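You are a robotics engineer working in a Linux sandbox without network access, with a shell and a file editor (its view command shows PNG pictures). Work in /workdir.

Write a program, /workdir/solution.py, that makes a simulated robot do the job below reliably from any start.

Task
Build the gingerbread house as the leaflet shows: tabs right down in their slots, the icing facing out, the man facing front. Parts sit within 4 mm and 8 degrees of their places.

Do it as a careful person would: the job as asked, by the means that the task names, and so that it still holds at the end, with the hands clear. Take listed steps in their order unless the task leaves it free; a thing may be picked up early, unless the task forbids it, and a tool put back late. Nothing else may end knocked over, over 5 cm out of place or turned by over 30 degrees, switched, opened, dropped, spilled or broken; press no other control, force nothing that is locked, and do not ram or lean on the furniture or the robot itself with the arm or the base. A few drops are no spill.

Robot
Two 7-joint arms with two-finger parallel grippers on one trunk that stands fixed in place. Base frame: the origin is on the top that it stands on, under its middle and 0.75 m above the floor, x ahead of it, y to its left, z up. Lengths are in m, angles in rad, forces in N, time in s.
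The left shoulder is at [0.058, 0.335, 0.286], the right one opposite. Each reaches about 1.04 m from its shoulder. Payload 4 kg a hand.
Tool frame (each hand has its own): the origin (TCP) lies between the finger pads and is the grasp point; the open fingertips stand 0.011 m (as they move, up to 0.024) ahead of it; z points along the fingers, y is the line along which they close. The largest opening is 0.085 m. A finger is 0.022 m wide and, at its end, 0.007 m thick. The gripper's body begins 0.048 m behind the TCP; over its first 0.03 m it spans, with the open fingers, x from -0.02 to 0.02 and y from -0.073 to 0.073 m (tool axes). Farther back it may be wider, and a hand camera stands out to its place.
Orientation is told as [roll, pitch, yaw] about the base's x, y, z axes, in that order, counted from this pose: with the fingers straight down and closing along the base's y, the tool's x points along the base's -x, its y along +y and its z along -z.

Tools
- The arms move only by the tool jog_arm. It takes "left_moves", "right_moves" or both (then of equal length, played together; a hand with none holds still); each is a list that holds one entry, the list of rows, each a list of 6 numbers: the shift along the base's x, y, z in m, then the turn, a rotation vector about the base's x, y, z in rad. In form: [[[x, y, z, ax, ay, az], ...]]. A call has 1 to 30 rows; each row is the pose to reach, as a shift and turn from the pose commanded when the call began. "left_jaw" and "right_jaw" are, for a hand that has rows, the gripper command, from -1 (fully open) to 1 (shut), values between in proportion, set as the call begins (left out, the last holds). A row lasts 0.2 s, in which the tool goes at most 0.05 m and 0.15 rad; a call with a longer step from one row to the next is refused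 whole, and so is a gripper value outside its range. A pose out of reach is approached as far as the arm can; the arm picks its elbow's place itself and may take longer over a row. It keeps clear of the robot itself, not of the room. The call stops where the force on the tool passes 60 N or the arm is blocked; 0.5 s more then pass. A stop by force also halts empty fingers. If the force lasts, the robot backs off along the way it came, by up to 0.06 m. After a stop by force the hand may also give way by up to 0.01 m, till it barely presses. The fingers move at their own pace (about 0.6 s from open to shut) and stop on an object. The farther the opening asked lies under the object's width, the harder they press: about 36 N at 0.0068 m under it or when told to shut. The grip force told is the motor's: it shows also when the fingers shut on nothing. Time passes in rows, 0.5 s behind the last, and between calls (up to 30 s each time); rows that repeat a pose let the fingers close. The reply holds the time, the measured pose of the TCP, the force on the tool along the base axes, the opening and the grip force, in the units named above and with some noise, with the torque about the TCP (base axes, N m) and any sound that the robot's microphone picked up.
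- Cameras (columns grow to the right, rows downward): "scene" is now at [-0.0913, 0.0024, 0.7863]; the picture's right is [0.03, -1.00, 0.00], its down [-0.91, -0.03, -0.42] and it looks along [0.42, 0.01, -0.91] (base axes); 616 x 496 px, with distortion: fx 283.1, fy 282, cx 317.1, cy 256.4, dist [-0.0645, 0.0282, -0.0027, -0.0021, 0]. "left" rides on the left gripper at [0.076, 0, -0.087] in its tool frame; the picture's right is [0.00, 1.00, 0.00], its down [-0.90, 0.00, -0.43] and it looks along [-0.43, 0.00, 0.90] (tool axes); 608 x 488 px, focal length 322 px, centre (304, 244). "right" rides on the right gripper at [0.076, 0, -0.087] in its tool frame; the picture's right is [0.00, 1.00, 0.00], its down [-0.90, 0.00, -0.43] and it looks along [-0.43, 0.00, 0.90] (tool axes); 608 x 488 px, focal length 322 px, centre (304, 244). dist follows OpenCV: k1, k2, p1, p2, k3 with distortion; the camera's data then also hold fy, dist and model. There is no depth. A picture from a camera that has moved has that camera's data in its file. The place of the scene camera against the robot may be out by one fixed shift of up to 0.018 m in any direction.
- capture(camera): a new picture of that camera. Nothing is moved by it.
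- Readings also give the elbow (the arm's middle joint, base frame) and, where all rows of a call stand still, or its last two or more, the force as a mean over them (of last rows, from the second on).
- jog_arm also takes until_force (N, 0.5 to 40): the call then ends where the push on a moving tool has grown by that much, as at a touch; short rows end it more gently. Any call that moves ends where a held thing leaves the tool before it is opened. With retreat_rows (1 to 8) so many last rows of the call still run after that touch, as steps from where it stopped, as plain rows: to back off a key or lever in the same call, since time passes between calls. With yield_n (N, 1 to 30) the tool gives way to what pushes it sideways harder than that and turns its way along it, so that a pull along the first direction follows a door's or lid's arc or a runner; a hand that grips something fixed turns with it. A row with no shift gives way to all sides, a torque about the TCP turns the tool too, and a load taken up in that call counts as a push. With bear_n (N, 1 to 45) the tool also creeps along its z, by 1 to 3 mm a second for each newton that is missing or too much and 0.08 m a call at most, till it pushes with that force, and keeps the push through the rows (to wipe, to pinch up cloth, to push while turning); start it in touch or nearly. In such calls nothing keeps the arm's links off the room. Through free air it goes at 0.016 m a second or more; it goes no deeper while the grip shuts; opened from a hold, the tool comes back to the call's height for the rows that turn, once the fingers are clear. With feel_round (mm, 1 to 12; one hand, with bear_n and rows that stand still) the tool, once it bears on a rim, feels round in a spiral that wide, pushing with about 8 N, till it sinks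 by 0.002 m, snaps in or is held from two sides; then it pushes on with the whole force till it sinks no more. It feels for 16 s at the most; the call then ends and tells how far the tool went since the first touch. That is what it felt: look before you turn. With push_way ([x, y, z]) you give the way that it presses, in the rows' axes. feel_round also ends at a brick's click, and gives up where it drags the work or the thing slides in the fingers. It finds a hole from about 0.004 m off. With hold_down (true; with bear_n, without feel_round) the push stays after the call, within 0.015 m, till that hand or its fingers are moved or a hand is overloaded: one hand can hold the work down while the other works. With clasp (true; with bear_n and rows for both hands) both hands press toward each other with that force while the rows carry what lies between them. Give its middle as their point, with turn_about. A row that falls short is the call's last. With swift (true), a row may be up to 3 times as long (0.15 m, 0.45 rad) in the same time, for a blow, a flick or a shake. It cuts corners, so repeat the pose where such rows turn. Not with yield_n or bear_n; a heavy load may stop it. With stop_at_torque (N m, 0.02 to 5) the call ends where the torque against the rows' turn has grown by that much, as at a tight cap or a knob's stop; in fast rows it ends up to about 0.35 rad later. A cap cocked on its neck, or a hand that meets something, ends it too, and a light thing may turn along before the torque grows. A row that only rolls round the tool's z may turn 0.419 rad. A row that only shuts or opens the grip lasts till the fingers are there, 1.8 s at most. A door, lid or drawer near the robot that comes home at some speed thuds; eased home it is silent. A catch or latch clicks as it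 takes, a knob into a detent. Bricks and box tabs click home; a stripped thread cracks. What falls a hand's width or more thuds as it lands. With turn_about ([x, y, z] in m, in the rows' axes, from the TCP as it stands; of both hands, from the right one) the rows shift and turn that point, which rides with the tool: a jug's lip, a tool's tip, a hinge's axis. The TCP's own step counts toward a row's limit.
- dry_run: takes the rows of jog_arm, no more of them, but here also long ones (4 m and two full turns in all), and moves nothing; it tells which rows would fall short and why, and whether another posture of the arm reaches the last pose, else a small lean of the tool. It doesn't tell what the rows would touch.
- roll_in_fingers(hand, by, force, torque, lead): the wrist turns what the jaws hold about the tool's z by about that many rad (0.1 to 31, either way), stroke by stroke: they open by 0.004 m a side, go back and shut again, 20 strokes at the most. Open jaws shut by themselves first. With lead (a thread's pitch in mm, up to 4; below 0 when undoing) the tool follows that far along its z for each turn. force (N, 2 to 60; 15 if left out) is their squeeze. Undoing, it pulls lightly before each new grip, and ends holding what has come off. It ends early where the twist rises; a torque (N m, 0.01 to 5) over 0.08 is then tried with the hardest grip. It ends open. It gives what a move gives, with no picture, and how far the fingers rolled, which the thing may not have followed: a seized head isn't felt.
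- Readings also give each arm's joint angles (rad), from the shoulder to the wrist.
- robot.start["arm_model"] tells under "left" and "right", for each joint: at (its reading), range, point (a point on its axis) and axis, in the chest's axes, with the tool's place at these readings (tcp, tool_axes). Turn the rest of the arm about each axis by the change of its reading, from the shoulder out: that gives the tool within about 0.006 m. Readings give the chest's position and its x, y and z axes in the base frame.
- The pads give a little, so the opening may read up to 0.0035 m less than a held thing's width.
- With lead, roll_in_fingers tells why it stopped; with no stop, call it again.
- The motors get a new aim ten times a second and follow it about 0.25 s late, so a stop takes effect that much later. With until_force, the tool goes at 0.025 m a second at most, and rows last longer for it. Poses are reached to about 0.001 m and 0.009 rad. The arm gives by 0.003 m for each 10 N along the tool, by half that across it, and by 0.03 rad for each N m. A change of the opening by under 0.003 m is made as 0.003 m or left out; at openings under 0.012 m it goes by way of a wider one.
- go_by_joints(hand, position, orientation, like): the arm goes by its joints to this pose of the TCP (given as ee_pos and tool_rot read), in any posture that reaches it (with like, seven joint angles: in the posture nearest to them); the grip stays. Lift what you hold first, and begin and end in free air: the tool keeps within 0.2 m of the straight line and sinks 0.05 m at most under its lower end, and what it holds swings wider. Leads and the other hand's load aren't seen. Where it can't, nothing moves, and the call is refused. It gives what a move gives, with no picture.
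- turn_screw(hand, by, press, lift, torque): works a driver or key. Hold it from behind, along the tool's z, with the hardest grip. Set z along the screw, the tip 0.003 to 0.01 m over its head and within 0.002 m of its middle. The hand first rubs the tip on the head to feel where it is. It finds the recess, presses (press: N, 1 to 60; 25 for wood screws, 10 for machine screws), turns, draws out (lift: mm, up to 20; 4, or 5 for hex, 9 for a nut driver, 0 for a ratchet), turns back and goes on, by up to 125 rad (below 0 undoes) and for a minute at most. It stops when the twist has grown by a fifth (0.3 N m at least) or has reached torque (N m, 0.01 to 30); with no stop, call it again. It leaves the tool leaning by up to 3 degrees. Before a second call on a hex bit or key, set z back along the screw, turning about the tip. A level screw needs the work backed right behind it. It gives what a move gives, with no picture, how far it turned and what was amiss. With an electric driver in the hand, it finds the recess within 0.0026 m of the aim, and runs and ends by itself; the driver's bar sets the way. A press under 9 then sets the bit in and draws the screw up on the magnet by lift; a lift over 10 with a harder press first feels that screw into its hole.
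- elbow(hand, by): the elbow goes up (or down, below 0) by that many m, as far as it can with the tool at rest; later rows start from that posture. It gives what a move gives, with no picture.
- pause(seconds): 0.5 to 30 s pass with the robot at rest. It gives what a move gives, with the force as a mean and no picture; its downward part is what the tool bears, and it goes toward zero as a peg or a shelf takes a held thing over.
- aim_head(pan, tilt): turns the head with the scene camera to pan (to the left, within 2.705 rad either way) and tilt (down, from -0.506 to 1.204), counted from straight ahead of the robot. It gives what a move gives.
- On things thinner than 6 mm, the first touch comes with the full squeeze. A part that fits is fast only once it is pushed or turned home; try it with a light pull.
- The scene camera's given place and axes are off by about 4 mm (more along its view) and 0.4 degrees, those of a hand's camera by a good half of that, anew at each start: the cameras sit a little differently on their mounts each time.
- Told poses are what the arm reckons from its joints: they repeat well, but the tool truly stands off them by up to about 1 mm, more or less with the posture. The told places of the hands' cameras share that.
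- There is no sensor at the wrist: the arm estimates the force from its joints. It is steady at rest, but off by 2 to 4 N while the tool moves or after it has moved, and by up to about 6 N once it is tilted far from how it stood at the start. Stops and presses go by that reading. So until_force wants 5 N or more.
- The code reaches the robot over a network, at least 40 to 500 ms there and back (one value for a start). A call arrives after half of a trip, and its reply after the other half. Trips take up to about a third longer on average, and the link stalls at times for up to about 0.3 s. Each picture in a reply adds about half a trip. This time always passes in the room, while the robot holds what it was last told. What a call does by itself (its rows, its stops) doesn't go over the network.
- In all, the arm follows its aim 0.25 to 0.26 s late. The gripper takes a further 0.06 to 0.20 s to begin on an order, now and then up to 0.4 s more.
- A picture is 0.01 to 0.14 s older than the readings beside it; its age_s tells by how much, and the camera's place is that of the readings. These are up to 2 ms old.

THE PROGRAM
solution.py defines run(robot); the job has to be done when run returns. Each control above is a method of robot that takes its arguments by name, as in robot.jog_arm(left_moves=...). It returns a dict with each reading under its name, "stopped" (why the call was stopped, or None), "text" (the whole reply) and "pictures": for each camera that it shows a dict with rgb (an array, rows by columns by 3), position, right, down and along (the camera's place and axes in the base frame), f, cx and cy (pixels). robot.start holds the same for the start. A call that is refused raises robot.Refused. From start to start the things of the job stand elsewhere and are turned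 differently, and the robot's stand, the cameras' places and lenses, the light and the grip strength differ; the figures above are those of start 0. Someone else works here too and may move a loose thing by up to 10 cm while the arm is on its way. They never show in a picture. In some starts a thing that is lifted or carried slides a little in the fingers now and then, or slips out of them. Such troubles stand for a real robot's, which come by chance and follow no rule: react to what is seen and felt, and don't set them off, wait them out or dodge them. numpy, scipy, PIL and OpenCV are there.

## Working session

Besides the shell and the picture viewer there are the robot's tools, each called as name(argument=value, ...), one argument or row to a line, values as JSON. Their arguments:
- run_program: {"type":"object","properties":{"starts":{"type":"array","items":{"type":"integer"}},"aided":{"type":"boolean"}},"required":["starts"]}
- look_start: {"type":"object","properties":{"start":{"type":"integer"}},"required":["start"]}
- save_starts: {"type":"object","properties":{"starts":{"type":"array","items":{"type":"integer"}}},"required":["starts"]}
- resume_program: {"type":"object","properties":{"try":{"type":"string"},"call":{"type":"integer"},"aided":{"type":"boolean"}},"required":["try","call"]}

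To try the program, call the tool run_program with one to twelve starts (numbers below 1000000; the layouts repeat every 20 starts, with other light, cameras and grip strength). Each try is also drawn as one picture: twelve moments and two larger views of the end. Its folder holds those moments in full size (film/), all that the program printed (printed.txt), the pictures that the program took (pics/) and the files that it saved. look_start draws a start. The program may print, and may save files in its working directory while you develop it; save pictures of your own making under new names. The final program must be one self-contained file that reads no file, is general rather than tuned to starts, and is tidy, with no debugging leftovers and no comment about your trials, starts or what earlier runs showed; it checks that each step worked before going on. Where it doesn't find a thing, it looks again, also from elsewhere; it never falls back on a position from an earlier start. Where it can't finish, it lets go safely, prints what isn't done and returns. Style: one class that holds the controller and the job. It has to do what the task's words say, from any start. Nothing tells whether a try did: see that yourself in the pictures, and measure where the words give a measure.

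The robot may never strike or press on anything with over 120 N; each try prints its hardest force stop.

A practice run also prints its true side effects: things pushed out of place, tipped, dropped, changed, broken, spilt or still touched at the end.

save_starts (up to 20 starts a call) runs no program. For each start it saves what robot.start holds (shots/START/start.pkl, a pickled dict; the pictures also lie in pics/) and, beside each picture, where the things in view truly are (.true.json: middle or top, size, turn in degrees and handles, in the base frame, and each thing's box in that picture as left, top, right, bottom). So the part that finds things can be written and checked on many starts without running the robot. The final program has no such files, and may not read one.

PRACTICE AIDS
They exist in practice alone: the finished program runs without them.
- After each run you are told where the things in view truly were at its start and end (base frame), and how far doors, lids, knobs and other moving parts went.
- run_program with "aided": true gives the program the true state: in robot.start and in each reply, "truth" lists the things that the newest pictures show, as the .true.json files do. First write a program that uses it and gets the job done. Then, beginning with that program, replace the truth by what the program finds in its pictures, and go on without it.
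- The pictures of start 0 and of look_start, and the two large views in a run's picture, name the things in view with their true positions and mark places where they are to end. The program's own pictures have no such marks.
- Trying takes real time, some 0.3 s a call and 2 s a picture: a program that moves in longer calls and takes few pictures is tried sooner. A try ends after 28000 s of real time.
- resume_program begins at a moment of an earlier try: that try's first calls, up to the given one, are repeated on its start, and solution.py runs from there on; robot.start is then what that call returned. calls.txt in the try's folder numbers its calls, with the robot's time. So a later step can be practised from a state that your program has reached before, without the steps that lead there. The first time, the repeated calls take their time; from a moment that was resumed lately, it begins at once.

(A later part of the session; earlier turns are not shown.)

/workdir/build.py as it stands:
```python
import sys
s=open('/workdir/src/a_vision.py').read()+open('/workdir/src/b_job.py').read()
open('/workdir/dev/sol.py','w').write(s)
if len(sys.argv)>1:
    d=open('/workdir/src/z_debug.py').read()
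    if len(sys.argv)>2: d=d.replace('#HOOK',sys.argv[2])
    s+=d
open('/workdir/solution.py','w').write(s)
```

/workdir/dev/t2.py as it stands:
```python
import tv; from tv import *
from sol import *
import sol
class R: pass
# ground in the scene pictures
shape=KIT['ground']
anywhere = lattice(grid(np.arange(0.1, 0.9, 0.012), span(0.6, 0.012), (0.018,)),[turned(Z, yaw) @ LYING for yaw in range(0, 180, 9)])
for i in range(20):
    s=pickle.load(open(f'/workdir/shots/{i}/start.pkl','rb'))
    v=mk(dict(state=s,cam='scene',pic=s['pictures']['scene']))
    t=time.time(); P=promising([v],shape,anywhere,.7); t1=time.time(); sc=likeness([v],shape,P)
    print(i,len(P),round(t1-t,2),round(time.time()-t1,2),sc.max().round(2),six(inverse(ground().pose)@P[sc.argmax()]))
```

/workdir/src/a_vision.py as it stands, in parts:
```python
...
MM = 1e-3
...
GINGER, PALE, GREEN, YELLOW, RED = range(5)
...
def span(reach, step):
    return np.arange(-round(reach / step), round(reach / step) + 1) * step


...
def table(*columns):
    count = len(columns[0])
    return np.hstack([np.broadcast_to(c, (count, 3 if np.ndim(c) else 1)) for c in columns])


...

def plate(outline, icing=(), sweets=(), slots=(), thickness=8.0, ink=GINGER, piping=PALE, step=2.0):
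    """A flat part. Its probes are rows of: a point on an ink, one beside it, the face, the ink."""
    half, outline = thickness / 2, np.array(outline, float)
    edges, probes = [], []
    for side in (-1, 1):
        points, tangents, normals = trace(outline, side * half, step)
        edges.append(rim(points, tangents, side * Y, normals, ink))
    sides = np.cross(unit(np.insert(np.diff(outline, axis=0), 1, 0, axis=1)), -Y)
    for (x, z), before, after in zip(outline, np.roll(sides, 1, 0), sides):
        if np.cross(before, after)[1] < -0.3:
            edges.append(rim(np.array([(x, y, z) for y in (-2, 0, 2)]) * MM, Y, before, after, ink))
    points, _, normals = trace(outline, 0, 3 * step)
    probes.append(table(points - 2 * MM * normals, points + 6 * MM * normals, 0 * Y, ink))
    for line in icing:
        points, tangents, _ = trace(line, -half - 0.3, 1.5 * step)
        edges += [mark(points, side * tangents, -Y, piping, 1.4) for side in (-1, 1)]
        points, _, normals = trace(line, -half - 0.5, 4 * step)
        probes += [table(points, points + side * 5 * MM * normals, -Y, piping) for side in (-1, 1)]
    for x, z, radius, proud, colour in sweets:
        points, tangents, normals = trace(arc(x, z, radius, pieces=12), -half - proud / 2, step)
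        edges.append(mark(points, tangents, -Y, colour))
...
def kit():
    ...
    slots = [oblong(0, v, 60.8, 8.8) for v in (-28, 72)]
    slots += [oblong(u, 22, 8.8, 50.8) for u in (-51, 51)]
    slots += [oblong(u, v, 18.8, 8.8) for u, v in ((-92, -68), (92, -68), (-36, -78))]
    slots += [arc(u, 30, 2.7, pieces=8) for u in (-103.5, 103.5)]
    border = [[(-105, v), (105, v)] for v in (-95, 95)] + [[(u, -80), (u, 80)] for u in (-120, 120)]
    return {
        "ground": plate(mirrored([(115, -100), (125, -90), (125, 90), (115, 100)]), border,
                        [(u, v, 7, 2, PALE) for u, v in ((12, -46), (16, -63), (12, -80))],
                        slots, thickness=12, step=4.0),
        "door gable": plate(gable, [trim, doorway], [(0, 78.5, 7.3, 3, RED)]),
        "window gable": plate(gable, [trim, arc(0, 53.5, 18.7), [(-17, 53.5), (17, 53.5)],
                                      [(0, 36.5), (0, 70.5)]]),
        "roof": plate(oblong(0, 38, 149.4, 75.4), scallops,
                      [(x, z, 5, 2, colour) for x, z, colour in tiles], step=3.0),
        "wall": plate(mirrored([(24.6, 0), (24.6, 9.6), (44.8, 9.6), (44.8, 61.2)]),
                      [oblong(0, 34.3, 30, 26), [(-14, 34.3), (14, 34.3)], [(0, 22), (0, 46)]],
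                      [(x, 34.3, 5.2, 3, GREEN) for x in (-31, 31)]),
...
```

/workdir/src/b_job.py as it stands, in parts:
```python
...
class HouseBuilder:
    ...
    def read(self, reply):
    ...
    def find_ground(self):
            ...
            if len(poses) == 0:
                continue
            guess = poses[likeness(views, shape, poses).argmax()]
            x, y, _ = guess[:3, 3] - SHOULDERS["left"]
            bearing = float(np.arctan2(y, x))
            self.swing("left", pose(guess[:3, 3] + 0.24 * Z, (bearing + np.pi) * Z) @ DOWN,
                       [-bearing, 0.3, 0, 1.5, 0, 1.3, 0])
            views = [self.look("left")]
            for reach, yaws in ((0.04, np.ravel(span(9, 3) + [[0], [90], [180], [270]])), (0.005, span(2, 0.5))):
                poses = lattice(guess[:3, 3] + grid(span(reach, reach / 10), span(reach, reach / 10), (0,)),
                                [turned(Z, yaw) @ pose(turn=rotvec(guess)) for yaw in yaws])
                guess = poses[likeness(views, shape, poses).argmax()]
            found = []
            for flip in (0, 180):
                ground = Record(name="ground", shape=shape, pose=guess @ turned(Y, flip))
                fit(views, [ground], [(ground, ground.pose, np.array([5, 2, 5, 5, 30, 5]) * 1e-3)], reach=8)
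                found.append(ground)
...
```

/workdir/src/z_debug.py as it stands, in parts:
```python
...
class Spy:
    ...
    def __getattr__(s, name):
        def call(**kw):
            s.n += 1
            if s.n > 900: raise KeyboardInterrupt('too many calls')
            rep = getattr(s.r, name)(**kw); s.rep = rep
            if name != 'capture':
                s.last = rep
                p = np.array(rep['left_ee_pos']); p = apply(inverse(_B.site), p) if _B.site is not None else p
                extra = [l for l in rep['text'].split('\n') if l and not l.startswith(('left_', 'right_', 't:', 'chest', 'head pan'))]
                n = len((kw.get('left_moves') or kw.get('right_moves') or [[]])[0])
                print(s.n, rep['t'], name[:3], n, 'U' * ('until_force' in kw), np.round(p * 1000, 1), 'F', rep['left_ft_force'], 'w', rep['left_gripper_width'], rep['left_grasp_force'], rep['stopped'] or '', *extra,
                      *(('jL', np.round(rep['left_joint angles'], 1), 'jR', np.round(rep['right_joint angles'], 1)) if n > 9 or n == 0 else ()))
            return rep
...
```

```bash
cd /workdir; python3 - <<'EOF'
s=open('src/a_vision.py').read()
s=s.replace("def plate(outline, icing=(), sweets=(), slots=(), thickness=8.0, ink=GINGER, piping=PALE, step=2.0):",
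"def plate(outline, icing=(), sweets=(), slots=(), thickness=8.0, ink=GINGER, piping=PALE,\n          step=2.0, inset=2.0):")
s=s.replace("table(points - 2 * MM * normals, points + 6 * MM * normals, 0 * Y, ink)","table(points - inset * MM * normals, points + (4 + inset) * MM * normals, 0 * Y, ink)")
s=s.replace("slots, thickness=12, step=4.0)","slots, thickness=12, step=4.0, inset=13)")
open('src/a_vision.py','w').write(s)
s=open('src/b_job.py').read()
s=s.replace("((0.04, np.ravel(span(9, 3) + [[0], [90], [180], [270]])), (0.005, span(2, 0.5)))","((0.06, np.ravel(span(9, 4.5) + [[0], [90]])), (0.015, span(5, 1)))")
open('src/b_job.py','w').write(s)
EOF
python3 build.py debug; cd dev; python3 t2.py | awk '{print $1,$5,$6,$7,$8,$9,$10,$11}' | head -20
```

```text
0 0.28 [ 0.27 0.4 -24.36 0. 0.
1 0.32 [ 8.75 0.4 -15.87 0. 0.
2 0.24 [8.75 0.4 1.1 0. 0. 0.
3 0.32 [17.24 0.4 -7.39 0. 0. 0.
4 0.31 [ 0.27 0.4 -7.39 0. 0.
5 0.34 [17.24 0.4 -7.39 0. 0. 0.
6 0.31 [ 8.75 0.4 -15.87 0. 0.
7 0.34 [59.67 0.4 1.1 0. 0. 0.
8 0.38 [8.75 0.4 1.1 0. 0. 0.
9 0.16 [ 0.27 0.4 -7.39 0. 0.
10 0.28 [ 0.27 0.4 -7.39 0. 0.
11 0.22 [ 0.27 0.4 -24.36 0. 0.
12 0.33 [ 8.75 0.4 -15.87 0. 0.
13 0.28 [ 25.72 0.4 -15.87 0. 0.
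14 0.37 [8.75 0.4 1.1 0. 0. 0.
15 0.3 [68.15 0.4 -7.39 0. 0. 0.
16 0.32 [17.24 0.4 -7.39 0. 0. 0.
17 0.36 [8.75 0.4 1.1 0. 0. 0.
18 0.32 [51.18 0.4 -7.39 0. 0. 0.
19 0.35 [ 8.75 0.4 -15.87 0. 0.
```

run_program(
  starts=[108,107],
  aided=true,
)

```text
start 108: the program ran to its end; ended at 236 s after 133 calls; force stops 0; side effects: none; picture: runs/009_start108/film.png
truly, at the start (base frame, m): door gable middle [0.263, -0.143, 0.076], turned 45.0 degrees; window gable middle [0.173, -0.053, 0.076], turned 45.0 degrees; gingerbread wall middle [0.581, 0.204, 0.043], turned 45.0 degrees; gingerbread wall middle [0.507, 0.278, 0.043], turned 45.0 degrees; gingerbread fir middle [0.315, -0.251, 0.054], turned 45.0 degrees; gingerbread fir middle [0.704, 0.152, 0.054], turned 45.0 degrees; gingerbread man middle [0.376, -0.192, 0.05], turned 45.0 degrees; gingerbread roof middle [0.121, -0.197, 0.05], turned 135.0 degrees; gingerbread roof middle [0.646, 0.328, 0.05], turned -45.0 degrees; candy stick middle [0.524, -0.057, 0.02], turned 45.0 degrees; lollipop middle [0.643, 0.092, 0.049], turned 45.0 degrees; lollipop middle [0.76, 0.209, 0.049], turned 45.0 degrees; gingerbread leaflet middle [0.23, 0.237, 0.133], turned 45.0 degrees; gingerbread ground middle [0.407, 0.053, 0.019], turned 45.0 degrees; gingerbread work board middle [0.435, 0.032, 0.013], turned 45.0 degrees
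truly, at the end (base frame, m): door gable middle [0.428, 0.032, 0.08], turned 46.0 degrees; window gable middle [0.348, 0.11, 0.081], turned -135.0 degrees; gingerbread wall middle [0.354, 0.031, 0.047], turned -45.0 degrees; gingerbread wall middle [0.423, 0.111, 0.064], turned 135.0 degrees; gingerbread fir middle [0.315, -0.251, 0.054], turned 45.0 degrees; gingerbread fir middle [0.704, 0.152, 0.054], turned 45.0 degrees; gingerbread man middle [0.376, -0.192, 0.05], turned 45.0 degrees; gingerbread roof middle [0.202, -0.118, 0.027], turned 133.0 degrees; gingerbread roof middle [0.646, 0.328, 0.05], turned -45.0 degrees; candy stick middle [0.524, -0.057, 0.02], turned 45.0 degrees; lollipop middle [0.643, 0.092, 0.049], turned 45.0 degrees; lollipop middle [0.76, 0.209, 0.049], turned 45.0 degrees; gingerbread ground middle [0.406, 0.053, 0.019], turned 45.0 degrees; gingerbread work board middle [0.435, 0.032, 0.013], turned 45.0 degrees; gingerbread leaflet middle [0.23, 0.237, 0.133], turned 45.0 degrees; coffee mill crank middle [-0.165, 0.033, 0.085], turned to -0.0 degrees (shut 0.0, open 360.0)
truly, parts that move: coffee mill crank turns from 0 (shut) to 360 (open) degrees: -0 at the start, -0 to -0 on the way, -0 at the end; spinner lid turns from 0 (shut) to 100 (open) degrees: -0 at the start, -0 to -0 on the way, -0 at the end; spinner basket turns from 0 (shut) to 360 (open) degrees: -0 at the start, -0 to -0 on the way, -0 at the end
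7  1.64  1.43  0.98 -0.32]
  TRUTH gingerbread wall [ 3.51  6.2  18.21] 135.0 75 [0.012, 0.115]
===== roof call 124
plan roof [ 8.   0.  87.5  0.   0.   0. ] gaps [39.5  22.38]
125 224.3 jog 19  [-380.5   34.   127.6] F [0.7, -1.1, -0.2] w 0.0217 0.0  left joints allow a turn about the tool's z of: [0.349, -2.793] right joints allow a turn about the tool's z of: [2.618, -4.189] jL [ 1.3  0.7 -0.3  1.4  0.2  1.1 -0.9] jR [-0.1  0.7 -0.3  1.1  0.2  1.4 -0.7]
  fit 51 [48] roof m 0.43/46 moved [-0.   -0.05 -0.06 -0.    0.04 -0.24] at [-379.25   24.17  -14.57   -0.79    0.42   90.46]
127 226.2 jog 3  [-379.7   33.9  101.1] F [0.6, 0.2, 3.0] w 0.0217 0.0  left joints allow a turn about the tool's z of: [0.524, -2.793]
128 228.4 jog 7 U [-379.1   33.    72.1] F [0.6, -0.8, 1.2] w 0.0217 0.1  left joints allow a turn about the tool's z of: [0.698, -2.793]
129 229.8 jog 2  [-379.1   33.    72.2] F [0.5, -0.7, 1.3] w 0.0071 0.3  left joints allow a turn about the tool's z of: [0.698, -2.793]
130 231.1 jog 2  [-379.1   33.    72.2] F [0.6, -0.7, 1.1] w 0.0071 0.0  left joints allow a turn about the tool's z of: [0.698, -2.793]
131 232.5 jog 2  [-379.2   33.    72.1] F [0.3, -0.5, 1.0] w 0.0056 28.5  left joints allow a turn about the tool's z of: [0.698, -2.793]
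132 234.1 jog 4  [-379.    33.5   92.7] F [0.9, -3.7, -1.1] w 0.0056 28.4  left joints allow a turn about the tool's z of: [0.698, -2.793]
133 236.1 jog 21  [-228.9   31.3  225.7] F [2.5, -2.3, 0.5] w 0.0065 0.0 stopped in row 7 (left hand): the held thing left the tool; the commanded pose is now the measured one left joints allow a turn about the tool's z of: [4.189, -3.665] right joints allow a turn about the tool's z of: [2.618, -4.189] heard: thud stopped in row 7 (left hand): the held thing left the tool; the commanded pose is now the measured one jL [ 1.   0.4 -0.3  1.6  0.1  1.2 -0.3] jR [-0.1  0.7 -0.3  1.1  0.2  1.4 -0.7]
Traceback (most recent call last):
  File "solution.py", line 987, in run
    _B.build()
    ~~~~~~~~^^
  File "solution.py", line 917, in build
    self.set_down(part, goal)
    ~~~~~~~~~~~~~^^^^^^^^^^^^
  File "solution.py", line 873, in set_down
    self.travel(left, [self.tool["right"]] * max(len(left) - len(right) + 2, 0) + right)
    ~~~~~~~~~~~^^^^^^^^^^^^^^^^^^^^^^^^^^^^^^^^^^^^^^^^^^^^^^^^^^^^^^^^^^^^^^^^^^^^^^^^^
  File "solution.py", line 604, in travel
    raise RuntimeError("a move through free air did not arrive")
RuntimeError: a move through free air did not arrive

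start 107: the program ran to its end; ended at 30 s after 13 calls; force stops 0; side effects: none; picture: runs/009_start107/film.png
truly, at the start (base frame, m): door gable middle [0.298, -0.107, 0.076], turned 45.0 degrees; window gable middle [0.209, -0.018, 0.076], turned 45.0 degrees; gingerbread wall middle [0.616, 0.239, 0.043], turned 45.0 degrees; gingerbread wall middle [0.542, 0.314, 0.043], turned 45.0 degrees; gingerbread fir middle [0.35, -0.216, 0.054], turned 45.0 degrees; gingerbread fir middle [0.739, 0.187, 0.054], turned 45.0 degrees; gingerbread man middle [0.411, -0.157, 0.05], turned 45.0 degrees; gingerbread roof middle [0.157, -0.162, 0.05], turned 135.0 degrees; gingerbread roof middle [0.681, 0.363, 0.05], turned -45.0 degrees; candy stick middle [0.604, -0.02, 0.02], turned -150.0 degrees; lollipop middle [0.679, 0.127, 0.049], turned 45.0 degrees; lollipop middle [0.796, 0.244, 0.049], turned 45.0 degrees; gingerbread leaflet middle [0.265, 0.272, 0.133], turned 45.0 degrees; gingerbread ground middle [0.442, 0.088, 0.019], turned 45.0 degrees; gingerbread work board middle [0.47, 0.067, 0.013], turned 45.0 degrees; spinner lid middle [0.539, 0.685, 0.156], turned to -0.0 degrees (shut 0.0, open 100.0)
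truly, at the end (base frame, m): door gable middle [0.298, -0.107, 0.076], turned 45.0 degrees; window gable middle [0.209, -0.018, 0.076], turned 45.0 degrees; gingerbread wall middle [0.616, 0.239, 0.043], turned 45.0 degrees; gingerbread wall middle [0.542, 0.314, 0.043], turned 45.0 degrees; gingerbread fir middle [0.35, -0.216, 0.054], turned 45.0 degrees; gingerbread man middle [0.411, -0.157, 0.05], turned 45.0 degrees; gingerbread roof middle [0.157, -0.162, 0.05], turned 135.0 degrees; gingerbread roof middle [0.681, 0.363, 0.05], turned -45.0 degrees; candy stick middle [0.604, -0.02, 0.02], turned -150.0 degrees; lollipop middle [0.796, 0.244, 0.049], turned 45.0 degrees; gingerbread ground middle [0.442, 0.088, 0.019], turned 45.0 degrees; gingerbread work board middle [0.47, 0.067, 0.013], turned 45.0 degrees; gingerbread leaflet middle [0.265, 0.272, 0.133], turned 45.0 degrees
truly, parts that move: spinner lid turns from 0 (shut) to 100 (open) degrees: -0 at the start, -0 to -0 on the way, -0 at the end
about the tool's z of: [1.047, -6.283] right joints allow a turn about the tool's z of: [0.873, -6.283]
2 2.7 aim 0  [479.6 254.9 300.1] F [0.6, 0.5, -0.3] w 0.0853 0.2  jL [-0.3  0.4 -0.6  1.5  0.2  1.3  2.8] jR [ 0.7  0.5  1.2  1.5 -0.5  1.4 -2.7]
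4 12.1 go_ 0  [448.1  72.1 258.1] F [1.2, -1.7, 0.3] w 0.0853 0.0  jL [ 0.6  0.4  0.1  1.5 -0.   1.2  0. ] jR [ 0.7  0.5  1.2  1.5 -0.5  1.4 -2.7]
  fit 0 [1] ground m 0.91/776 moved [ 0.21 -4.24 -0.94  0.03  0.1   0.05] at [439.82  84.99  22.24 -84.94 -35.05  35.14]
  fit 1 [1] ground m 0.48/412 moved [-0.19 -3.95  0.93 -0.04  0.08 -0.03] at [ 439.79   84.98   21.95  -41.76  100.93 -100.88]
6 19.3 go_ 0  [ -3.4 -14.8 230. ] F [1.2, -1.7, 0.3] w 0.0853 0.0  jL [ 0.6  0.4  0.1  1.5 -0.   1.2  0. ] jR [ 0.   0.7 -0.1  0.9  0.1  1.5 -0.7]
7 22.9 jog 14  [100.2 -10.2 199.8] F [0.0, -1.3, -0.8] w 0.0853 0.0  left joints allow a turn about the tool's z of: [2.094, -5.76] right joints allow a turn about the tool's z of: [1.396, -4.712] jL [ 0.2  0.5 -0.3  1.4  0.2  1.2  1.7] jR [ 0.1  1.2 -0.2  0.3 -0.5  1.8 -1.7]
10 27.2 jog 13  [ -0.9  40.3 239.6] F [3.0, -0.1, 1.2] w 0.0853 0.2  left joints allow a turn about the tool's z of: [3.84, -3.491] right joints allow a turn about the tool's z of: [1.92, -4.538] jL [ 0.5  0.3 -0.   1.6  0.   1.2  0.2] jR [ 0.2  1.1 -0.3  0.6 -0.3  1.8 -1.3]
13 30.1 jog 13  [-25.   34.8 235.4] F [2.7, -0.4, -0.6] w 0.0853 0.0  right hand out of reach, approached as far as the arm can: row 3 (row 3: joint 6 at its end (1 is at the shoulder); short by 0.024 m and 0.052 rad) left joints allow a turn about the tool's z of: [4.363, -4.014] right joints allow a turn about the tool's z of: [1.92, -4.189] jL [ 0.6  0.3  0.   1.7 -0.   1.2 -0.2] jR [ 0.   1.1 -0.6  0.5  0.   2.  -1.1]
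Traceback (most recent call last):
  File "solution.py", line 987, in run
    _B.build()
    ~~~~~~~~^^
  File "solution.py", line 909, in build
    self.find_parts(self.survey(self.find_ground()))
                    ~~~~~~~~~~~^^^^^^^^^^^^^^^^^^^^
  File "solution.py", line 712, in survey
    self.travel(self.way("left", self.upright(*left)),
    ~~~~~~~~~~~^^^^^^^^^^^^^^^^^^^^^^^^^^^^^^^^^^^^^^^
  File "solution.py", line 604, in travel
    raise RuntimeError("a move through free air did not arrive")
RuntimeError: a move through free air did not arrive
```

```bash
cd /workdir; sed -i "s/l.startswith(('left_', 'right_', 't:', 'chest', 'head pan'))/l.startswith(('left_', 'right_', 't:', 'chest', 'head pan', 'left joints', 'right joints'))/" src/z_debug.py; sed -E 's/(left|right) joints allow a turn about the tool.s z of: \[[^]]*\]//g' runs/009_start108/printed.txt | cut -c1-210 | head -175
```

```text
1 1.4 jog 3  [425.2 175.7 300.2] F [0.9, -1.8, -1.5] w 0.0853 0.0   
2 2.8 aim 0  [425.2 175.8 300. ] F [0.7, -1.7, -1.5] w 0.0853 0.1  jL [-0.2  0.3 -0.9  1.6  0.3  1.3  2.5] jR [ 0.7  0.4  1.1  1.5 -0.4  1.4 -2.7]
4 11.6 go_ 0  [412.1  48.1 257.9] F [1.1, -0.1, 0.7] w 0.0853 0.1  jL [ 0.7  0.4 -0.   1.5  0.   1.2  0. ] jR [ 0.7  0.4  1.1  1.5 -0.4  1.4 -2.7]
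  fit 0 [1] ground m 0.97/826 moved [-0.83  0.81  0.26  0.16  0.16  0.22] at [400.73  52.1   17.19 -84.89 -34.83  35.26]
  fit 1 [1] ground m 0.56/476 moved [ 0.86  0.73 -0.29 -0.09  0.14 -0.15] at [ 400.69   52.09   17.27  -41.85  101.02 -100.96]
6 19.2 go_ 0  [  4.4 -10.2 234.8] F [1.2, -0.2, 0.8] w 0.0853 0.0  jL [ 0.7  0.4 -0.   1.5  0.   1.2  0. ] jR [-0.   0.6 -0.1  1.1  0.1  1.4 -0.7]
7 22.7 jog 13  [100.3 -10.4 200. ] F [0.8, -0.4, 2.7] w 0.0853 0.0    jL [ 0.3  0.5 -0.3  1.5  0.2  1.2  1.6] jR [ 0.   1.  -0.2  0.7 -0.5  1.6 -1.5]
10 27.1 jog 13  [ -0.1  40.3 239.8] F [1.5, -0.8, -1.2] w 0.0853 0.1    jL [ 0.6  0.3 -0.1  1.7  0.   1.2  0.1] jR [ 0.1  0.9 -0.2  0.9 -0.3  1.7 -1.2]
13 32.0 jog 13  [-100.5   19.8  220.5] F [2.0, 0.8, -0.6] w 0.0853 0.2    jL [ 1.   0.3  0.1  1.7 -0.   1.1 -1.5] jR [-0.1  1.  -0.4  0.7 -0.1  2.1 -0.8]
  fit 2 [1, 2, 3, 4, 5, 6, 7] ground m 0.77/4142 moved [ 2.96 -1.75 -2.65 -0.09 -0.61 -0.04] at [  2.96  -2.65  -4.25 -90.09  -0.51   0.45]
  fit 3 [1, 2, 3, 4, 5, 6, 7] door gable m 0.75/1061 moved [ 0.38  1.19 -0.07  0.19 -0.36 -0.07] at [-239.62  -34.81  -12.07    0.19   -0.36   -0.07]
search door gable 0.68 1.54
  fit 4 [1, 2, 3, 4, 5, 6, 7] window gable m 0.72/1380 moved [ 1.06 -2.29  1.5   0.13 -0.22 -0.41] at [-238.94   89.71  -10.5     0.13   -0.22   -0.41]
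search window gable 0.41 1.63
  fit 5 [1, 2, 3, 4, 5, 6, 7] roof m 0.51/745 moved [-0.22 -1.47  1.74  0.26 -0.39 -0.57] at [366.53  24.22 -10.26  -0.1   -0.51 -90.57]
search roof 0.47 2.65
  fit 6 [1, 2, 3, 4, 5, 6, 7] roof m 0.52/648 moved [ 0.17  3.3  -2.52 -0.23  0.74  0.7 ] at [-379.3    24.17  -14.52   -0.76    0.4    90.7 ]
search roof 0.39 2.37
  fit 7 [1, 2, 3, 4, 5, 6, 7] wall m 0.70/668 moved [-1.57 -2.3   0.3   1.18 -0.11  0.6 ] at [230.43 -14.3  -11.7    1.18  -0.11   0.6 ]
search wall 0.62 1.02
  fit 8 [1, 2, 3, 4, 5, 6, 7] wall m 0.59/798 moved [-1.38 -0.02  2.    3.34 -0.48  0.25] at [230.62  91.98 -10.     3.34  -0.48   0.25]
search wall 0.42 1.04
  fit 9 [1, 2, 3, 4, 5, 6, 7] fir m 0.53/211 moved [-0.55  3.39 -1.07  0.5   0.53 -3.17] at [-280.55 -148.61  -13.07    0.5     0.53   -3.17]
search fir 0.31 0.92
  fit 10 [1, 2, 3, 4, 5, 6, 7] fir m 0.48/142 moved [ 1.4   1.57 -0.21  0.47  0.25  2.9 ] at [ 281.4  -138.43  -12.21    0.47    0.25    2.9 ]
search fir 0.3 0.92
  fit 11 [1, 2, 3, 4, 5, 6, 7] man m 0.54/323 moved [-3.1   2.14 -1.49  0.06  0.56 -0.14] at [-195.1  -149.86  -13.49    0.06    0.56   -0.14]
search man 0.54 0.73
  fit 12 [1, 2, 3, 4, 5, 6, 7] lollipop m 0.24/32 moved [-0.22  0.12 -0.03 -0.   -0.02  0.02] at [ 359.88 -140.22  -12.03    0.01   -0.02   90.02]
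search lollipop 0.42 0.25
  fit 13 [1, 2, 3, 4, 5, 6, 7] lollipop m 0.21/79 moved [ 0.24  1.81 -0.18  0.38  0.13  3.8 ] at [ 192.24 -142.19  -12.18    0.38    0.13    3.8 ]
search lollipop 0.37 0.25
  fit 14 [1, 2, 3, 4, 5, 6, 7] candy stick m 0.12/150 moved [ 2.04  0.41  0.11 -0.01  0.56  0.82] at [   2.04 -163.59  -11.89   -0.01    0.56    0.82]
search candy stick 0.23 0.25
===== window gable call 15
plan window gable [  0.    0.  121.5   0.    0.    0. ] gaps [39.5 55.1]
16 52.9 jog 30  [-239.4   89.9  165.7] F [0.0, -1.4, 0.4] w 0.0223 0.0    jL [ 0.8  0.4 -0.6  1.8  0.3  1.   0.8] jR [-0.1  0.7 -0.3  1.1  0.2  1.4 -0.7]
  fit 15 [8] window gable m 0.79/125 moved [ 2.31  2.08 -0.1  -0.02  0.17  0.52] at [-236.62   91.77  -10.58    0.11   -0.05    0.11]
18 54.9 jog 3  [-237.2   91.1  139.2] F [1.2, 0.2, -0.3] w 0.0223 0.0  
19 57.2 jog 7 U [-236.3   92.2  110.4] F [2.3, -1.4, -0.2] w 0.0223 0.0  
20 59.0 jog 2  [-236.3   91.9  110.6] F [2.2, -2.7, -0.2] w 0.0081 3.4  
21 60.6 jog 4  [-236.3   91.8  130.6] F [1.9, 0.8, -2.5] w 0.0077 2.8  
22 68.2 jog 30  [ -0.4  72.1 131.4] F [-0.5, -1.7, -1.8] w 0.0081 3.3    jL [ 0.8  0.3  0.2  2.  -0.1  0.8 -1.3] jR [ 0.1  0.9 -0.5  1.1 -0.3  1.5 -1.3]
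23 70.0 jog 1  [ -0.5  72.  131.9] F [-0.7, -1.6, -1.4] w 0.0081 2.9   
  cams 16 [-0.26 -1.79  0.01  0.08 -0.06 -0.08] [-0.98  0.48  0.13 -0.03  0.02 -0.03]
  fit 17 [9, 10] window gable m 0.55/173 moved [ 0.07  0.17 -1.23 -0.02  0.14 -0.07] off [ 0.41 -2.5  19.08 -0.41  0.11 -0.03]
26 72.5 jog 2  [  0.   70.3 127.6] F [1.0, -1.3, -0.3] w 0.0077 3.4  
27 73.8 jog 2  [  0.   70.1 127.2] F [0.5, -0.5, 0.5] w 0.0077 2.9  
28 75.0 jog 2  [ -0.2  70.8 128.1] F [-0.9, 0.0, 0.0] w 0.0077 2.9  
29 76.2 jog 2  [  0.   70.3 127.9] F [0.0, -0.2, -1.2] w 0.0077 3.1  
  cams 18 [-0.08 -2.14 -0.18  0.08 -0.07 -0.12] [-1.32  0.58  0.24 -0.03  0.02 -0.03]
  fit 19 [11, 12] window gable m 0.59/185 moved [ 0.15 -0.02  0.05 -0.15 -0.19 -0.08] off [-0.1  -0.5  15.31 -0.28 -0.08  0.22]
32 79.8 jog 8 U [  0.2  70.8 114.4] F [1.8, -0.6, 3.4] w 0.0077 2.8  
  cams 20 [-0.09 -2.1   0.09  0.07 -0.05 -0.07] [-1.43  0.58  0.06 -0.03 -0.   -0.03]
  fit 21 [13, 14] window gable m 0.67/183 moved [-0.37  0.44  0.28  0.12  0.31  0.15] off [-0.45 -0.54  1.81 -0.15  0.13 -0.07]
35 82.5 jog 2  [  0.   70.9 113.2] F [1.9, -0.4, -0.7] w 0.0127 0.0  
36 84.5 jog 6  [  0.1  71.  173.3] F [0.8, -1.6, 1.1] w 0.0127 0.0  
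  fit 22 [15, 16] window gable m 0.65/289 moved [-0.54  0.1   1.85  0.23  0.16  0.02] off [-0.54  0.1   1.85  0.23  0.16  0.02]
  TRUTH window gable [ 2.47 -0.94  1.33] -135.0 0 [0.016, 0.144]
===== door gable call 38
plan door gable [  0.    0.  121.5   0.    0.    0. ] gaps [39.5 44.4]
39 92.4 jog 30  [-231.8  -31.6  164.4] F [2.5, 0.1, 0.3] w 0.0217 0.1    jL [ 0.9  0.6 -0.5  1.4  0.3  1.2  0.8] jR [-0.2  0.7 -0.3  1.1  0.2  1.4 -0.7]
40 93.9 jog 3  [-240.3  -35.1  164.6] F [0.5, 0.1, 1.1] w 0.0217 0.0   
  fit 23 [17] door gable m 0.66/110 moved [2.54 1.76 0.   0.06 0.18 0.19] at [-237.08  -33.05  -12.04    0.25   -0.18    0.12]
42 95.8 jog 3  [-237.1  -33.8  137. ] F [0.2, -1.3, 2.4] w 0.0217 0.0  
43 98.0 jog 7 U [-237.6  -33.6  110. ] F [3.3, -2.0, 3.4] w 0.0217 0.0  
44 99.4 jog 2  [-237.5  -33.5  109.9] F [3.3, -1.9, 3.4] w 0.0081 1.5  
45 100.6 jog 2  [-237.5  -33.5  109.9] F [3.4, -1.8, 3.5] w 0.0081 2.3  
46 102.0 jog 2  [-237.6  -33.6  109.9] F [3.3, -2.0, 3.3] w 0.0059 25.8  
47 103.6 jog 4  [-238.   -33.8  129.9] F [2.9, -0.8, -2.2] w 0.0059 25.4  
48 106.9 jog 11  [ -0.7 -28.1 132.7] F [2.2, -1.3, -0.1] w 0.0059 25.8    jL [ 0.3  0.6 -0.5  1.6  0.3  1.   1.4] jR [ 0.1  1.  -0.4  0.8 -0.2  1.7 -1.2]
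  cams 24 [ 3.3   0.49  0.1  -0.    0.12 -0.06] [-0.44  0.2   0.51 -0.01  0.01 -0.02]
  fit 25 [18, 19] door gable m 0.64/337 moved [ 0.64  1.18 -0.34  0.41 -0.28 -0.05] off [-3.43  2.02 19.87  0.62 -0.18  0.06]
51 109.3 jog 2  [  3.5 -28.2 127.7] F [2.1, -1.0, 0.7] w 0.0059 26.4  
52 110.6 jog 2  [  2.9 -29.  128. ] F [2.8, -0.8, 0.8] w 0.0059 26.4  
53 111.9 jog 2  [  3.3 -28.6 127.2] F [4.0, -0.3, -0.1] w 0.0059 25.5  
54 113.1 jog 2  [  2.6 -29.2 128.3] F [4.1, 0.1, -0.1] w 0.0059 25.8  
  cams 26 [ 3.39  0.35  0.23  0.    0.12 -0.06] [-0.45  0.25  0.57 -0.02  0.   -0.02]
  fit 27 [20, 21] door gable m 0.70/366 moved [-0.09  0.52  0.03  0.03  0.01 -0.12] off [-0.9  -0.55 15.37 -0.21  0.11  0.06]
57 117.3 jog 8 U [  3.  -29.3 114.2] F [2.4, -0.9, 3.6] w 0.0059 25.7 stopped in row 8 (left hand): the force on the tool changed by as much as was asked; the commanded pose now lies on the row's line, as far a
  cams 28 [ 3.11  0.35  0.2   0.    0.09 -0.03] [-0.49  0.27  0.53 -0.02 -0.01 -0.02]
  fit 29 [22, 23] door gable m 0.70/318 moved [-0.12  0.04  0.22 -0.01 -0.04  0.26] off [ 0.7   0.02  1.51  0.07 -0.41  0.29]
60 120.0 jog 2  [  3.  -29.3 114.1] F [2.8, -0.9, 2.2] w 0.0127 0.0  
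61 122.0 jog 6  [  2.8 -29.3 174.5] F [0.8, 0.4, 1.0] w 0.0127 0.1  
  fit 30 [24, 25] door gable m 0.64/436 moved [ 0.66 -0.28  1.23 -0.18 -0.27  0.34] off [ 0.66 -0.28  1.23 -0.18 -0.27  0.34]
  TRUTH door gable [ 1.67 -2.76  1.47] 46.0 0 [0.016, 0.144]
===== wall call 63
plan wall [  0.    0.   69.5   0.    0.  180. ] gaps [36.   12.83]
64 129.9 jog 30  [230.6 -16.2 164.1] F [0.5, -0.6, -0.4] w 0.022 0.0    jL [ 0.4  0.6  0.3  1.3 -0.2  1.2 -0.9] jR [-0.2  0.7 -0.3  1.1  0.2  1.4 -0.7]
65 131.3 jog 3  [229.8 -17.1 112.4] F [2.4, -1.5, -0.6] w 0.022 0.0   
  fit 31 [26] wall m 0.94/100 moved [-0.88 -4.03 -0.11 -0.82 -0.04 -0.49] at [229.59 -18.35 -11.9    0.36  -0.15   0.1 ]
67 133.2 jog 3  [229.6 -18.4  85.6] F [0.7, 1.4, 2.2] w 0.022 0.0  
68 135.5 jog 7 U [229.2 -19.2  57.9] F [0.2, -1.0, 0.8] w 0.022 0.0  
69 136.9 jog 2  [229.2 -19.   57.8] F [0.0, -1.1, 0.6] w 0.0071 26.0  
70 138.5 jog 4  [228.5 -18.9  78.1] F [2.5, -1.3, -1.0] w 0.0071 26.4  
71 142.8 jog 17  [-159.2   21.9  144.2] F [0.6, -2.1, 0.5] w 0.0071 26.7    jL [ 1.1  0.4  0.1  1.8 -0.1  0.9 -1.8] jR [-0.1  0.8 -0.5  1.3 -0.2  1.6 -1. ]
  cams 32 [ 0.13 -0.95 -0.16  0.04  0.   -0.04] [-0.45  0.38 -0.22 -0.03 -0.01 -0.04]
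  fit 33 [27, 28] wall m 0.74/262 moved [-0.79 -0.01  0.71  0.08  1.09  0.25] at [-159.87   22.83   67.35    0.04    1.28    0.42]
74 148.1 jog 17  [-53.   23.5 153.2] F [2.0, -1.9, 1.3] w 0.0071 27.1    jL [ 0.6  0.4 -0.2  1.8  0.1  0.9 -0.1] jR [ 0.   0.8 -0.4  1.2 -0.2  1.5 -1.2]
75 149.3 jog 2  [-51.9  22.  151.4] F [2.1, -0.9, -0.1] w 0.0071 26.5  
76 150.6 jog 2  [-51.9  23.5 152.7] F [1.5, -1.7, 0.0] w 0.0071 26.8  
77 151.8 jog 2  [-52.   23.5 152.5] F [1.5, -1.7, 0.0] w 0.0071 26.4  
78 155.6 jog 15 U [-52.2  22.9  86.8] F [-0.2, -0.3, -0.1] w 0.0071 26.5   jL [ 0.6  0.5 -0.2  1.9  0.1  0.7 -0.1] jR [ 0.   0.8 -0.4  1.2 -0.2  1.5 -1.2]
  cams 34 [ 1.49  0.34 -0.51 -0.02  0.04 -0.03] [-0.73  0.39  0.15 -0.03 -0.02 -0.02]
  fit 35 [29, 30] wall m 0.45/36 moved [ 0.03 -0.12 -0.05 -0.02 -0.08  0.02] off [ 1.6  -2.58 19.84 -0.64 -0.15  0.17]
81 157.8 jog 2  [-50.5  24.7  81.8] F [0.6, -2.2, -0.1] w 0.0071 25.8  
82 159.1 jog 2  [-50.3  23.4  82.5] F [2.3, -1.7, -1.1] w 0.0071 26.4  
83 160.3 jog 2  [-50.7  24.6  82.2] F [2.1, -1.3, -0.8] w 0.0071 26.6  
84 161.6 jog 2  [-50.5  24.6  81.8] F [2.4, -1.4, 0.4] w 0.0071 27.0  
  cams 36 [ 1.23  0.28 -0.29 -0.03  0.04 -0.05] [-0.74  0.38  0.19 -0.03 -0.02 -0.03]
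  fit 37 [31, 32] wall m 0.59/38 moved [-0.06 -0.05 -0.02 -0.01 -0.01  0.02] off [-1.15 -0.15 14.56 -0.08  0.35  0.28]
87 164.8 jog 7 U [-50.3  23.5  67.6] F [1.8, -1.9, 3.6] w 0.0071 26.5  
  cams 38 [ 1.4   0.36 -0.65 -0.02  0.03 -0.07] [-0.87  0.39  0.04 -0.03 -0.03 -0.03]
  fit 39 [33, 34] wall m 0.54/19 moved [ 0.12 -0.05 -0.07  0.   -0.05  0.01] off [ 1.2  -0.05  0.68 -0.08 -0.44 -0.27]
90 167.4 jog 2  [-50.5  23.6  66.6] F [2.4, -1.0, 0.7] w 0.0133 0.1  
91 169.5 jog 6  [-49.8  25.4 126.9] F [1.2, -1.8, -0.3] w 0.0133 0.2  
92 173.3 jog 15  [-100.3   22.2  169.9] F [1.9, -1.7, -1.6] w 0.0133 0.2   jL [ 0.5  0.5 -0.6  1.7  0.3  1.   1. ] jR [ 0.   0.8 -0.4  1.2 -0.2  1.5 -1.2]
  fit 40 [35, 36] wall m 0.73/199 moved [ 0.46  1.41 -1.16  1.54 -0.08  0.08] off [ 0.46  1.41 -1.16  1.54 -0.08  0.08]
  TRUTH gingerbread wall [ 0.15 -0.78  0.88] -45.0 0 [0.016, 0.078]
===== wall call 94
plan wall [ 0.   0.  69.5  0.   0.   0. ] gaps [36.   12.92]
95 178.4 jog 15  [229.4  84.6 113.6] F [1.6, -0.3, 1.7] w 0.0223 0.1    jL [-0.2  0.6 -0.5  1.7  0.4  1.   1.9] jR [-0.1  0.7 -0.3  1.1  0.2  1.4 -0.7]
  fit 41 [37] wall m 0.65/74 moved [ 2.2  -1.26  0.13 -0.11  0.05  0.09] at [232.82  90.72  -9.92   3.22  -0.42   0.34]
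97 180.3 jog 3  [232.7  85.3  87.7] F [1.9, -0.7, 0.6] w 0.0223 0.0  
98 182.6 jog 7 U [231.6  86.7  60. ] F [2.1, -1.4, -0.3] w 0.0223 0.1  
99 184.2 jog 2  [231.6  86.5  60.4] F [2.2, -2.2, -0.7] w 0.0084 4.2  
100 185.8 jog 4  [231.5  86.6  80.3] F [-0.5, -2.5, 0.4] w 0.0081 2.7  
101 188.8 jog 11  [159.1  22.2 145.5] F [0.3, -1.4, 0.0] w 0.0081 3.4    jL [-0.   0.6 -0.6  1.6  0.3  1.   1.7] jR [ 0.   0.9 -0.4  1.1 -0.5  1.4 -1.5]
  cams 42 [-1.49  1.33 -0.1  -0.05 -0.05  0.02] [ 0.17  0.78 -0.68 -0.09  0.04  0.02]
  fit 43 [38, 39] wall m 0.74/243 moved [-0.5   0.65 -0.42  0.06  0.31  0.13] at [156.57  24.69  72.7    0.43   0.51  -0.07]
104 194.2 jog 17  [ 52.   23.8 147.3] F [2.0, -0.4, -0.9] w 0.0081 2.7    jL [ 0.4  0.4 -0.2  1.8  0.1  0.9  0.1] jR [ 0.1  0.9 -0.4  1.  -0.3  1.5 -1.4]
105 195.4 jog 2  [ 54.   24.3 147.5] F [2.8, -0.6, -0.6] w 0.0081 2.9  
106 196.6 jog 2  [ 51.8  23.9 147.3] F [2.2, -1.4, 0.4] w 0.0081 2.6  
107 197.9 jog 2  [ 53.1  24.  147. ] F [1.6, -0.8, 0.5] w 0.0081 2.7  
108 201.5 jog 14 U [52.8 23.8 83.7] F [2.1, -0.9, -0.5] w 0.0081 3.3   jL [ 0.5  0.5 -0.1  1.8  0.1  0.8  0.1] jR [ 0.1  0.9 -0.4  1.  -0.3  1.5 -1.4]
  cams 44 [ 0.74  0.49  0.16 -0.01  0.02 -0.06] [-0.78  0.44  0.36 -0.01 -0.01  0.01]
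  fit 45 [40, 41] wall m 0.32/25 moved [ 0.01  0.41  0.    0.04 -0.   -0.19] off [-2.22 -0.52 20.23 -0.08 -0.07 -0.18]
111 203.8 jog 2  [52.2 25.2 78.8] F [3.8, -1.7, 2.3] w 0.0081 3.3  
112 205.0 jog 2  [52.7 27.  78. ] F [4.1, -2.6, 1.6] w 0.0081 3.4  
113 206.2 jog 2  [52.3 26.1 78.4] F [2.6, -1.9, 0.1] w 0.0081 3.4  
114 207.4 jog 2  [52.5 26.2 78.5] F [2.3, -1.8, 0.3] w 0.0081 2.7  
  cams 46 [ 0.93  0.66  0.14 -0.03 -0.   -0.  ] [-0.72  0.4   0.31 -0.01 -0.01  0.01]
  fit 47 [42, 43] wall m 0.40/33 moved [-0.   -0.15  0.   -0.08  0.    0.03] off [ 0.22  0.12 15.04  0.03 -0.26 -0.09]
117 210.5 jog 8 U [52.  26.8 63.1] F [1.9, -2.4, 1.8] w 0.0081 4.0 stopped in row 7 (left hand): the held thing left the tool; the commanded pose is now the measured one  stopped in row 7 (left hand): the held 
  cams 48 [ 0.87  0.63 -0.03 -0.    0.01 -0.  ] [-0.69  0.4   0.35 -0.01 -0.    0.02]
  fit 49 [44, 45] wall m 0.62/30 moved [-0.01  0.1   0.   -0.01  0.    0.14] off [ 0.59  0.24 -0.18 -0.3  -0.01  0.05]
120 212.9 jog 2  [51.9 26.8 62.9] F [1.6, -2.2, 0.6] w 0.0124 0.2  
121 214.9 jog 6  [ 51.4  27.1 124.2] F [1.0, -2.0, 0.3] w 0.0124 0.0  
122 218.7 jog 15  [100.1  21.4 169.3] F [1.0, -2.7, 1.2] w 0.0124 0.1   jL [ 0.6  0.4  0.2  1.7 -0.1  1.  -1. ] jR [ 0.1  0.9 -0.4  1.  -0.3  1.5 -1.4]
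  fit 50 [46, 47] wall m 0.17/42 moved [ 0.93  0.07  1.64  1.43  0.98 -0.32] off [ 0.93  0.07  1.64  1.43  0.98 -0.32]
  TRUTH gingerbread wall [ 3.51  6.2  18.21] 135.0 75 [0.012, 0.115]
===== roof call 124
plan roof [ 8.   0.  87.5  0.   0.   0. ] gaps [39.5  22.38]
125 224.3 jog 19  [-380.5   34.   127.6] F [0.7, -1.1, -0.2] w 0.0217 0.0    jL [ 1.3  0.7 -0.3  1.4  0.2  1.1 -0.9] jR [-0.1  0.7 -0.3  1.1  0.2  1.4 -0.7]
  fit 51 [48] roof m 0.43/46 moved [-0.   -0.05 -0.06 -0.    0.04 -0.24] at [-379.25   24.17  -14.57   -0.79    0.42   90.46]
127 226.2 jog 3  [-379.7   33.9  101.1] F [0.6, 0.2, 3.0] w 0.0217 0.0  
128 228.4 jog 7 U [-379.1   33.    72.1] F [0.6, -0.8, 1.2] w 0.0217 0.1  
129 229.8 jog 2  [-379.1   33.    72.2] F [0.5, -0.7, 1.3] w 0.0071 0.3  
130 231.1 jog 2  [-379.1   33.    72.2] F [0.6, -0.7, 1.1] w 0.0071 0.0  
131 232.5 jog 2  [-379.2   33.    72.1] F [0.3, -0.5, 1.0] w 0.0056 28.5  
132 234.1 jog 4  [-379.    33.5   92.7] F [0.9, -3.7, -1.1] w 0.0056 28.4  
133 236.1 jog 21  [-228.9   31.3  225.7] F [2.5, -2.3, 0.5] w 0.0065 0.0 stopped in row 7 (left hand): the held thing left the tool; the commanded pose is now the measured one   heard: thud stopped in row 7 (le
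Traceback (most recent call last):
  File "solution.py", line 987, in run
    _B.build()
    ~~~~~~~~^^
  File "solution.py", line 917, in build
    self.set_down(part, goal)
    ~~~~~~~~~~~~~^^^^^^^^^^^^
  File "solution.py", line 873, in set_down
    self.travel(left, [self.tool["right"]] * max(len(left) - len(right) + 2, 0) + right)
    ~~~~~~~~~~~^^^^^^^^^^^^^^^^^^^^^^^^^^^^^^^^^^^^^^^^^^^^^^^^^^^^^^^^^^^^^^^^^^^^^^^^^
  File "solution.py", line 604, in travel
    raise RuntimeError("a move through free air did not arrive")
RuntimeError: a move through free air did not arrive
```

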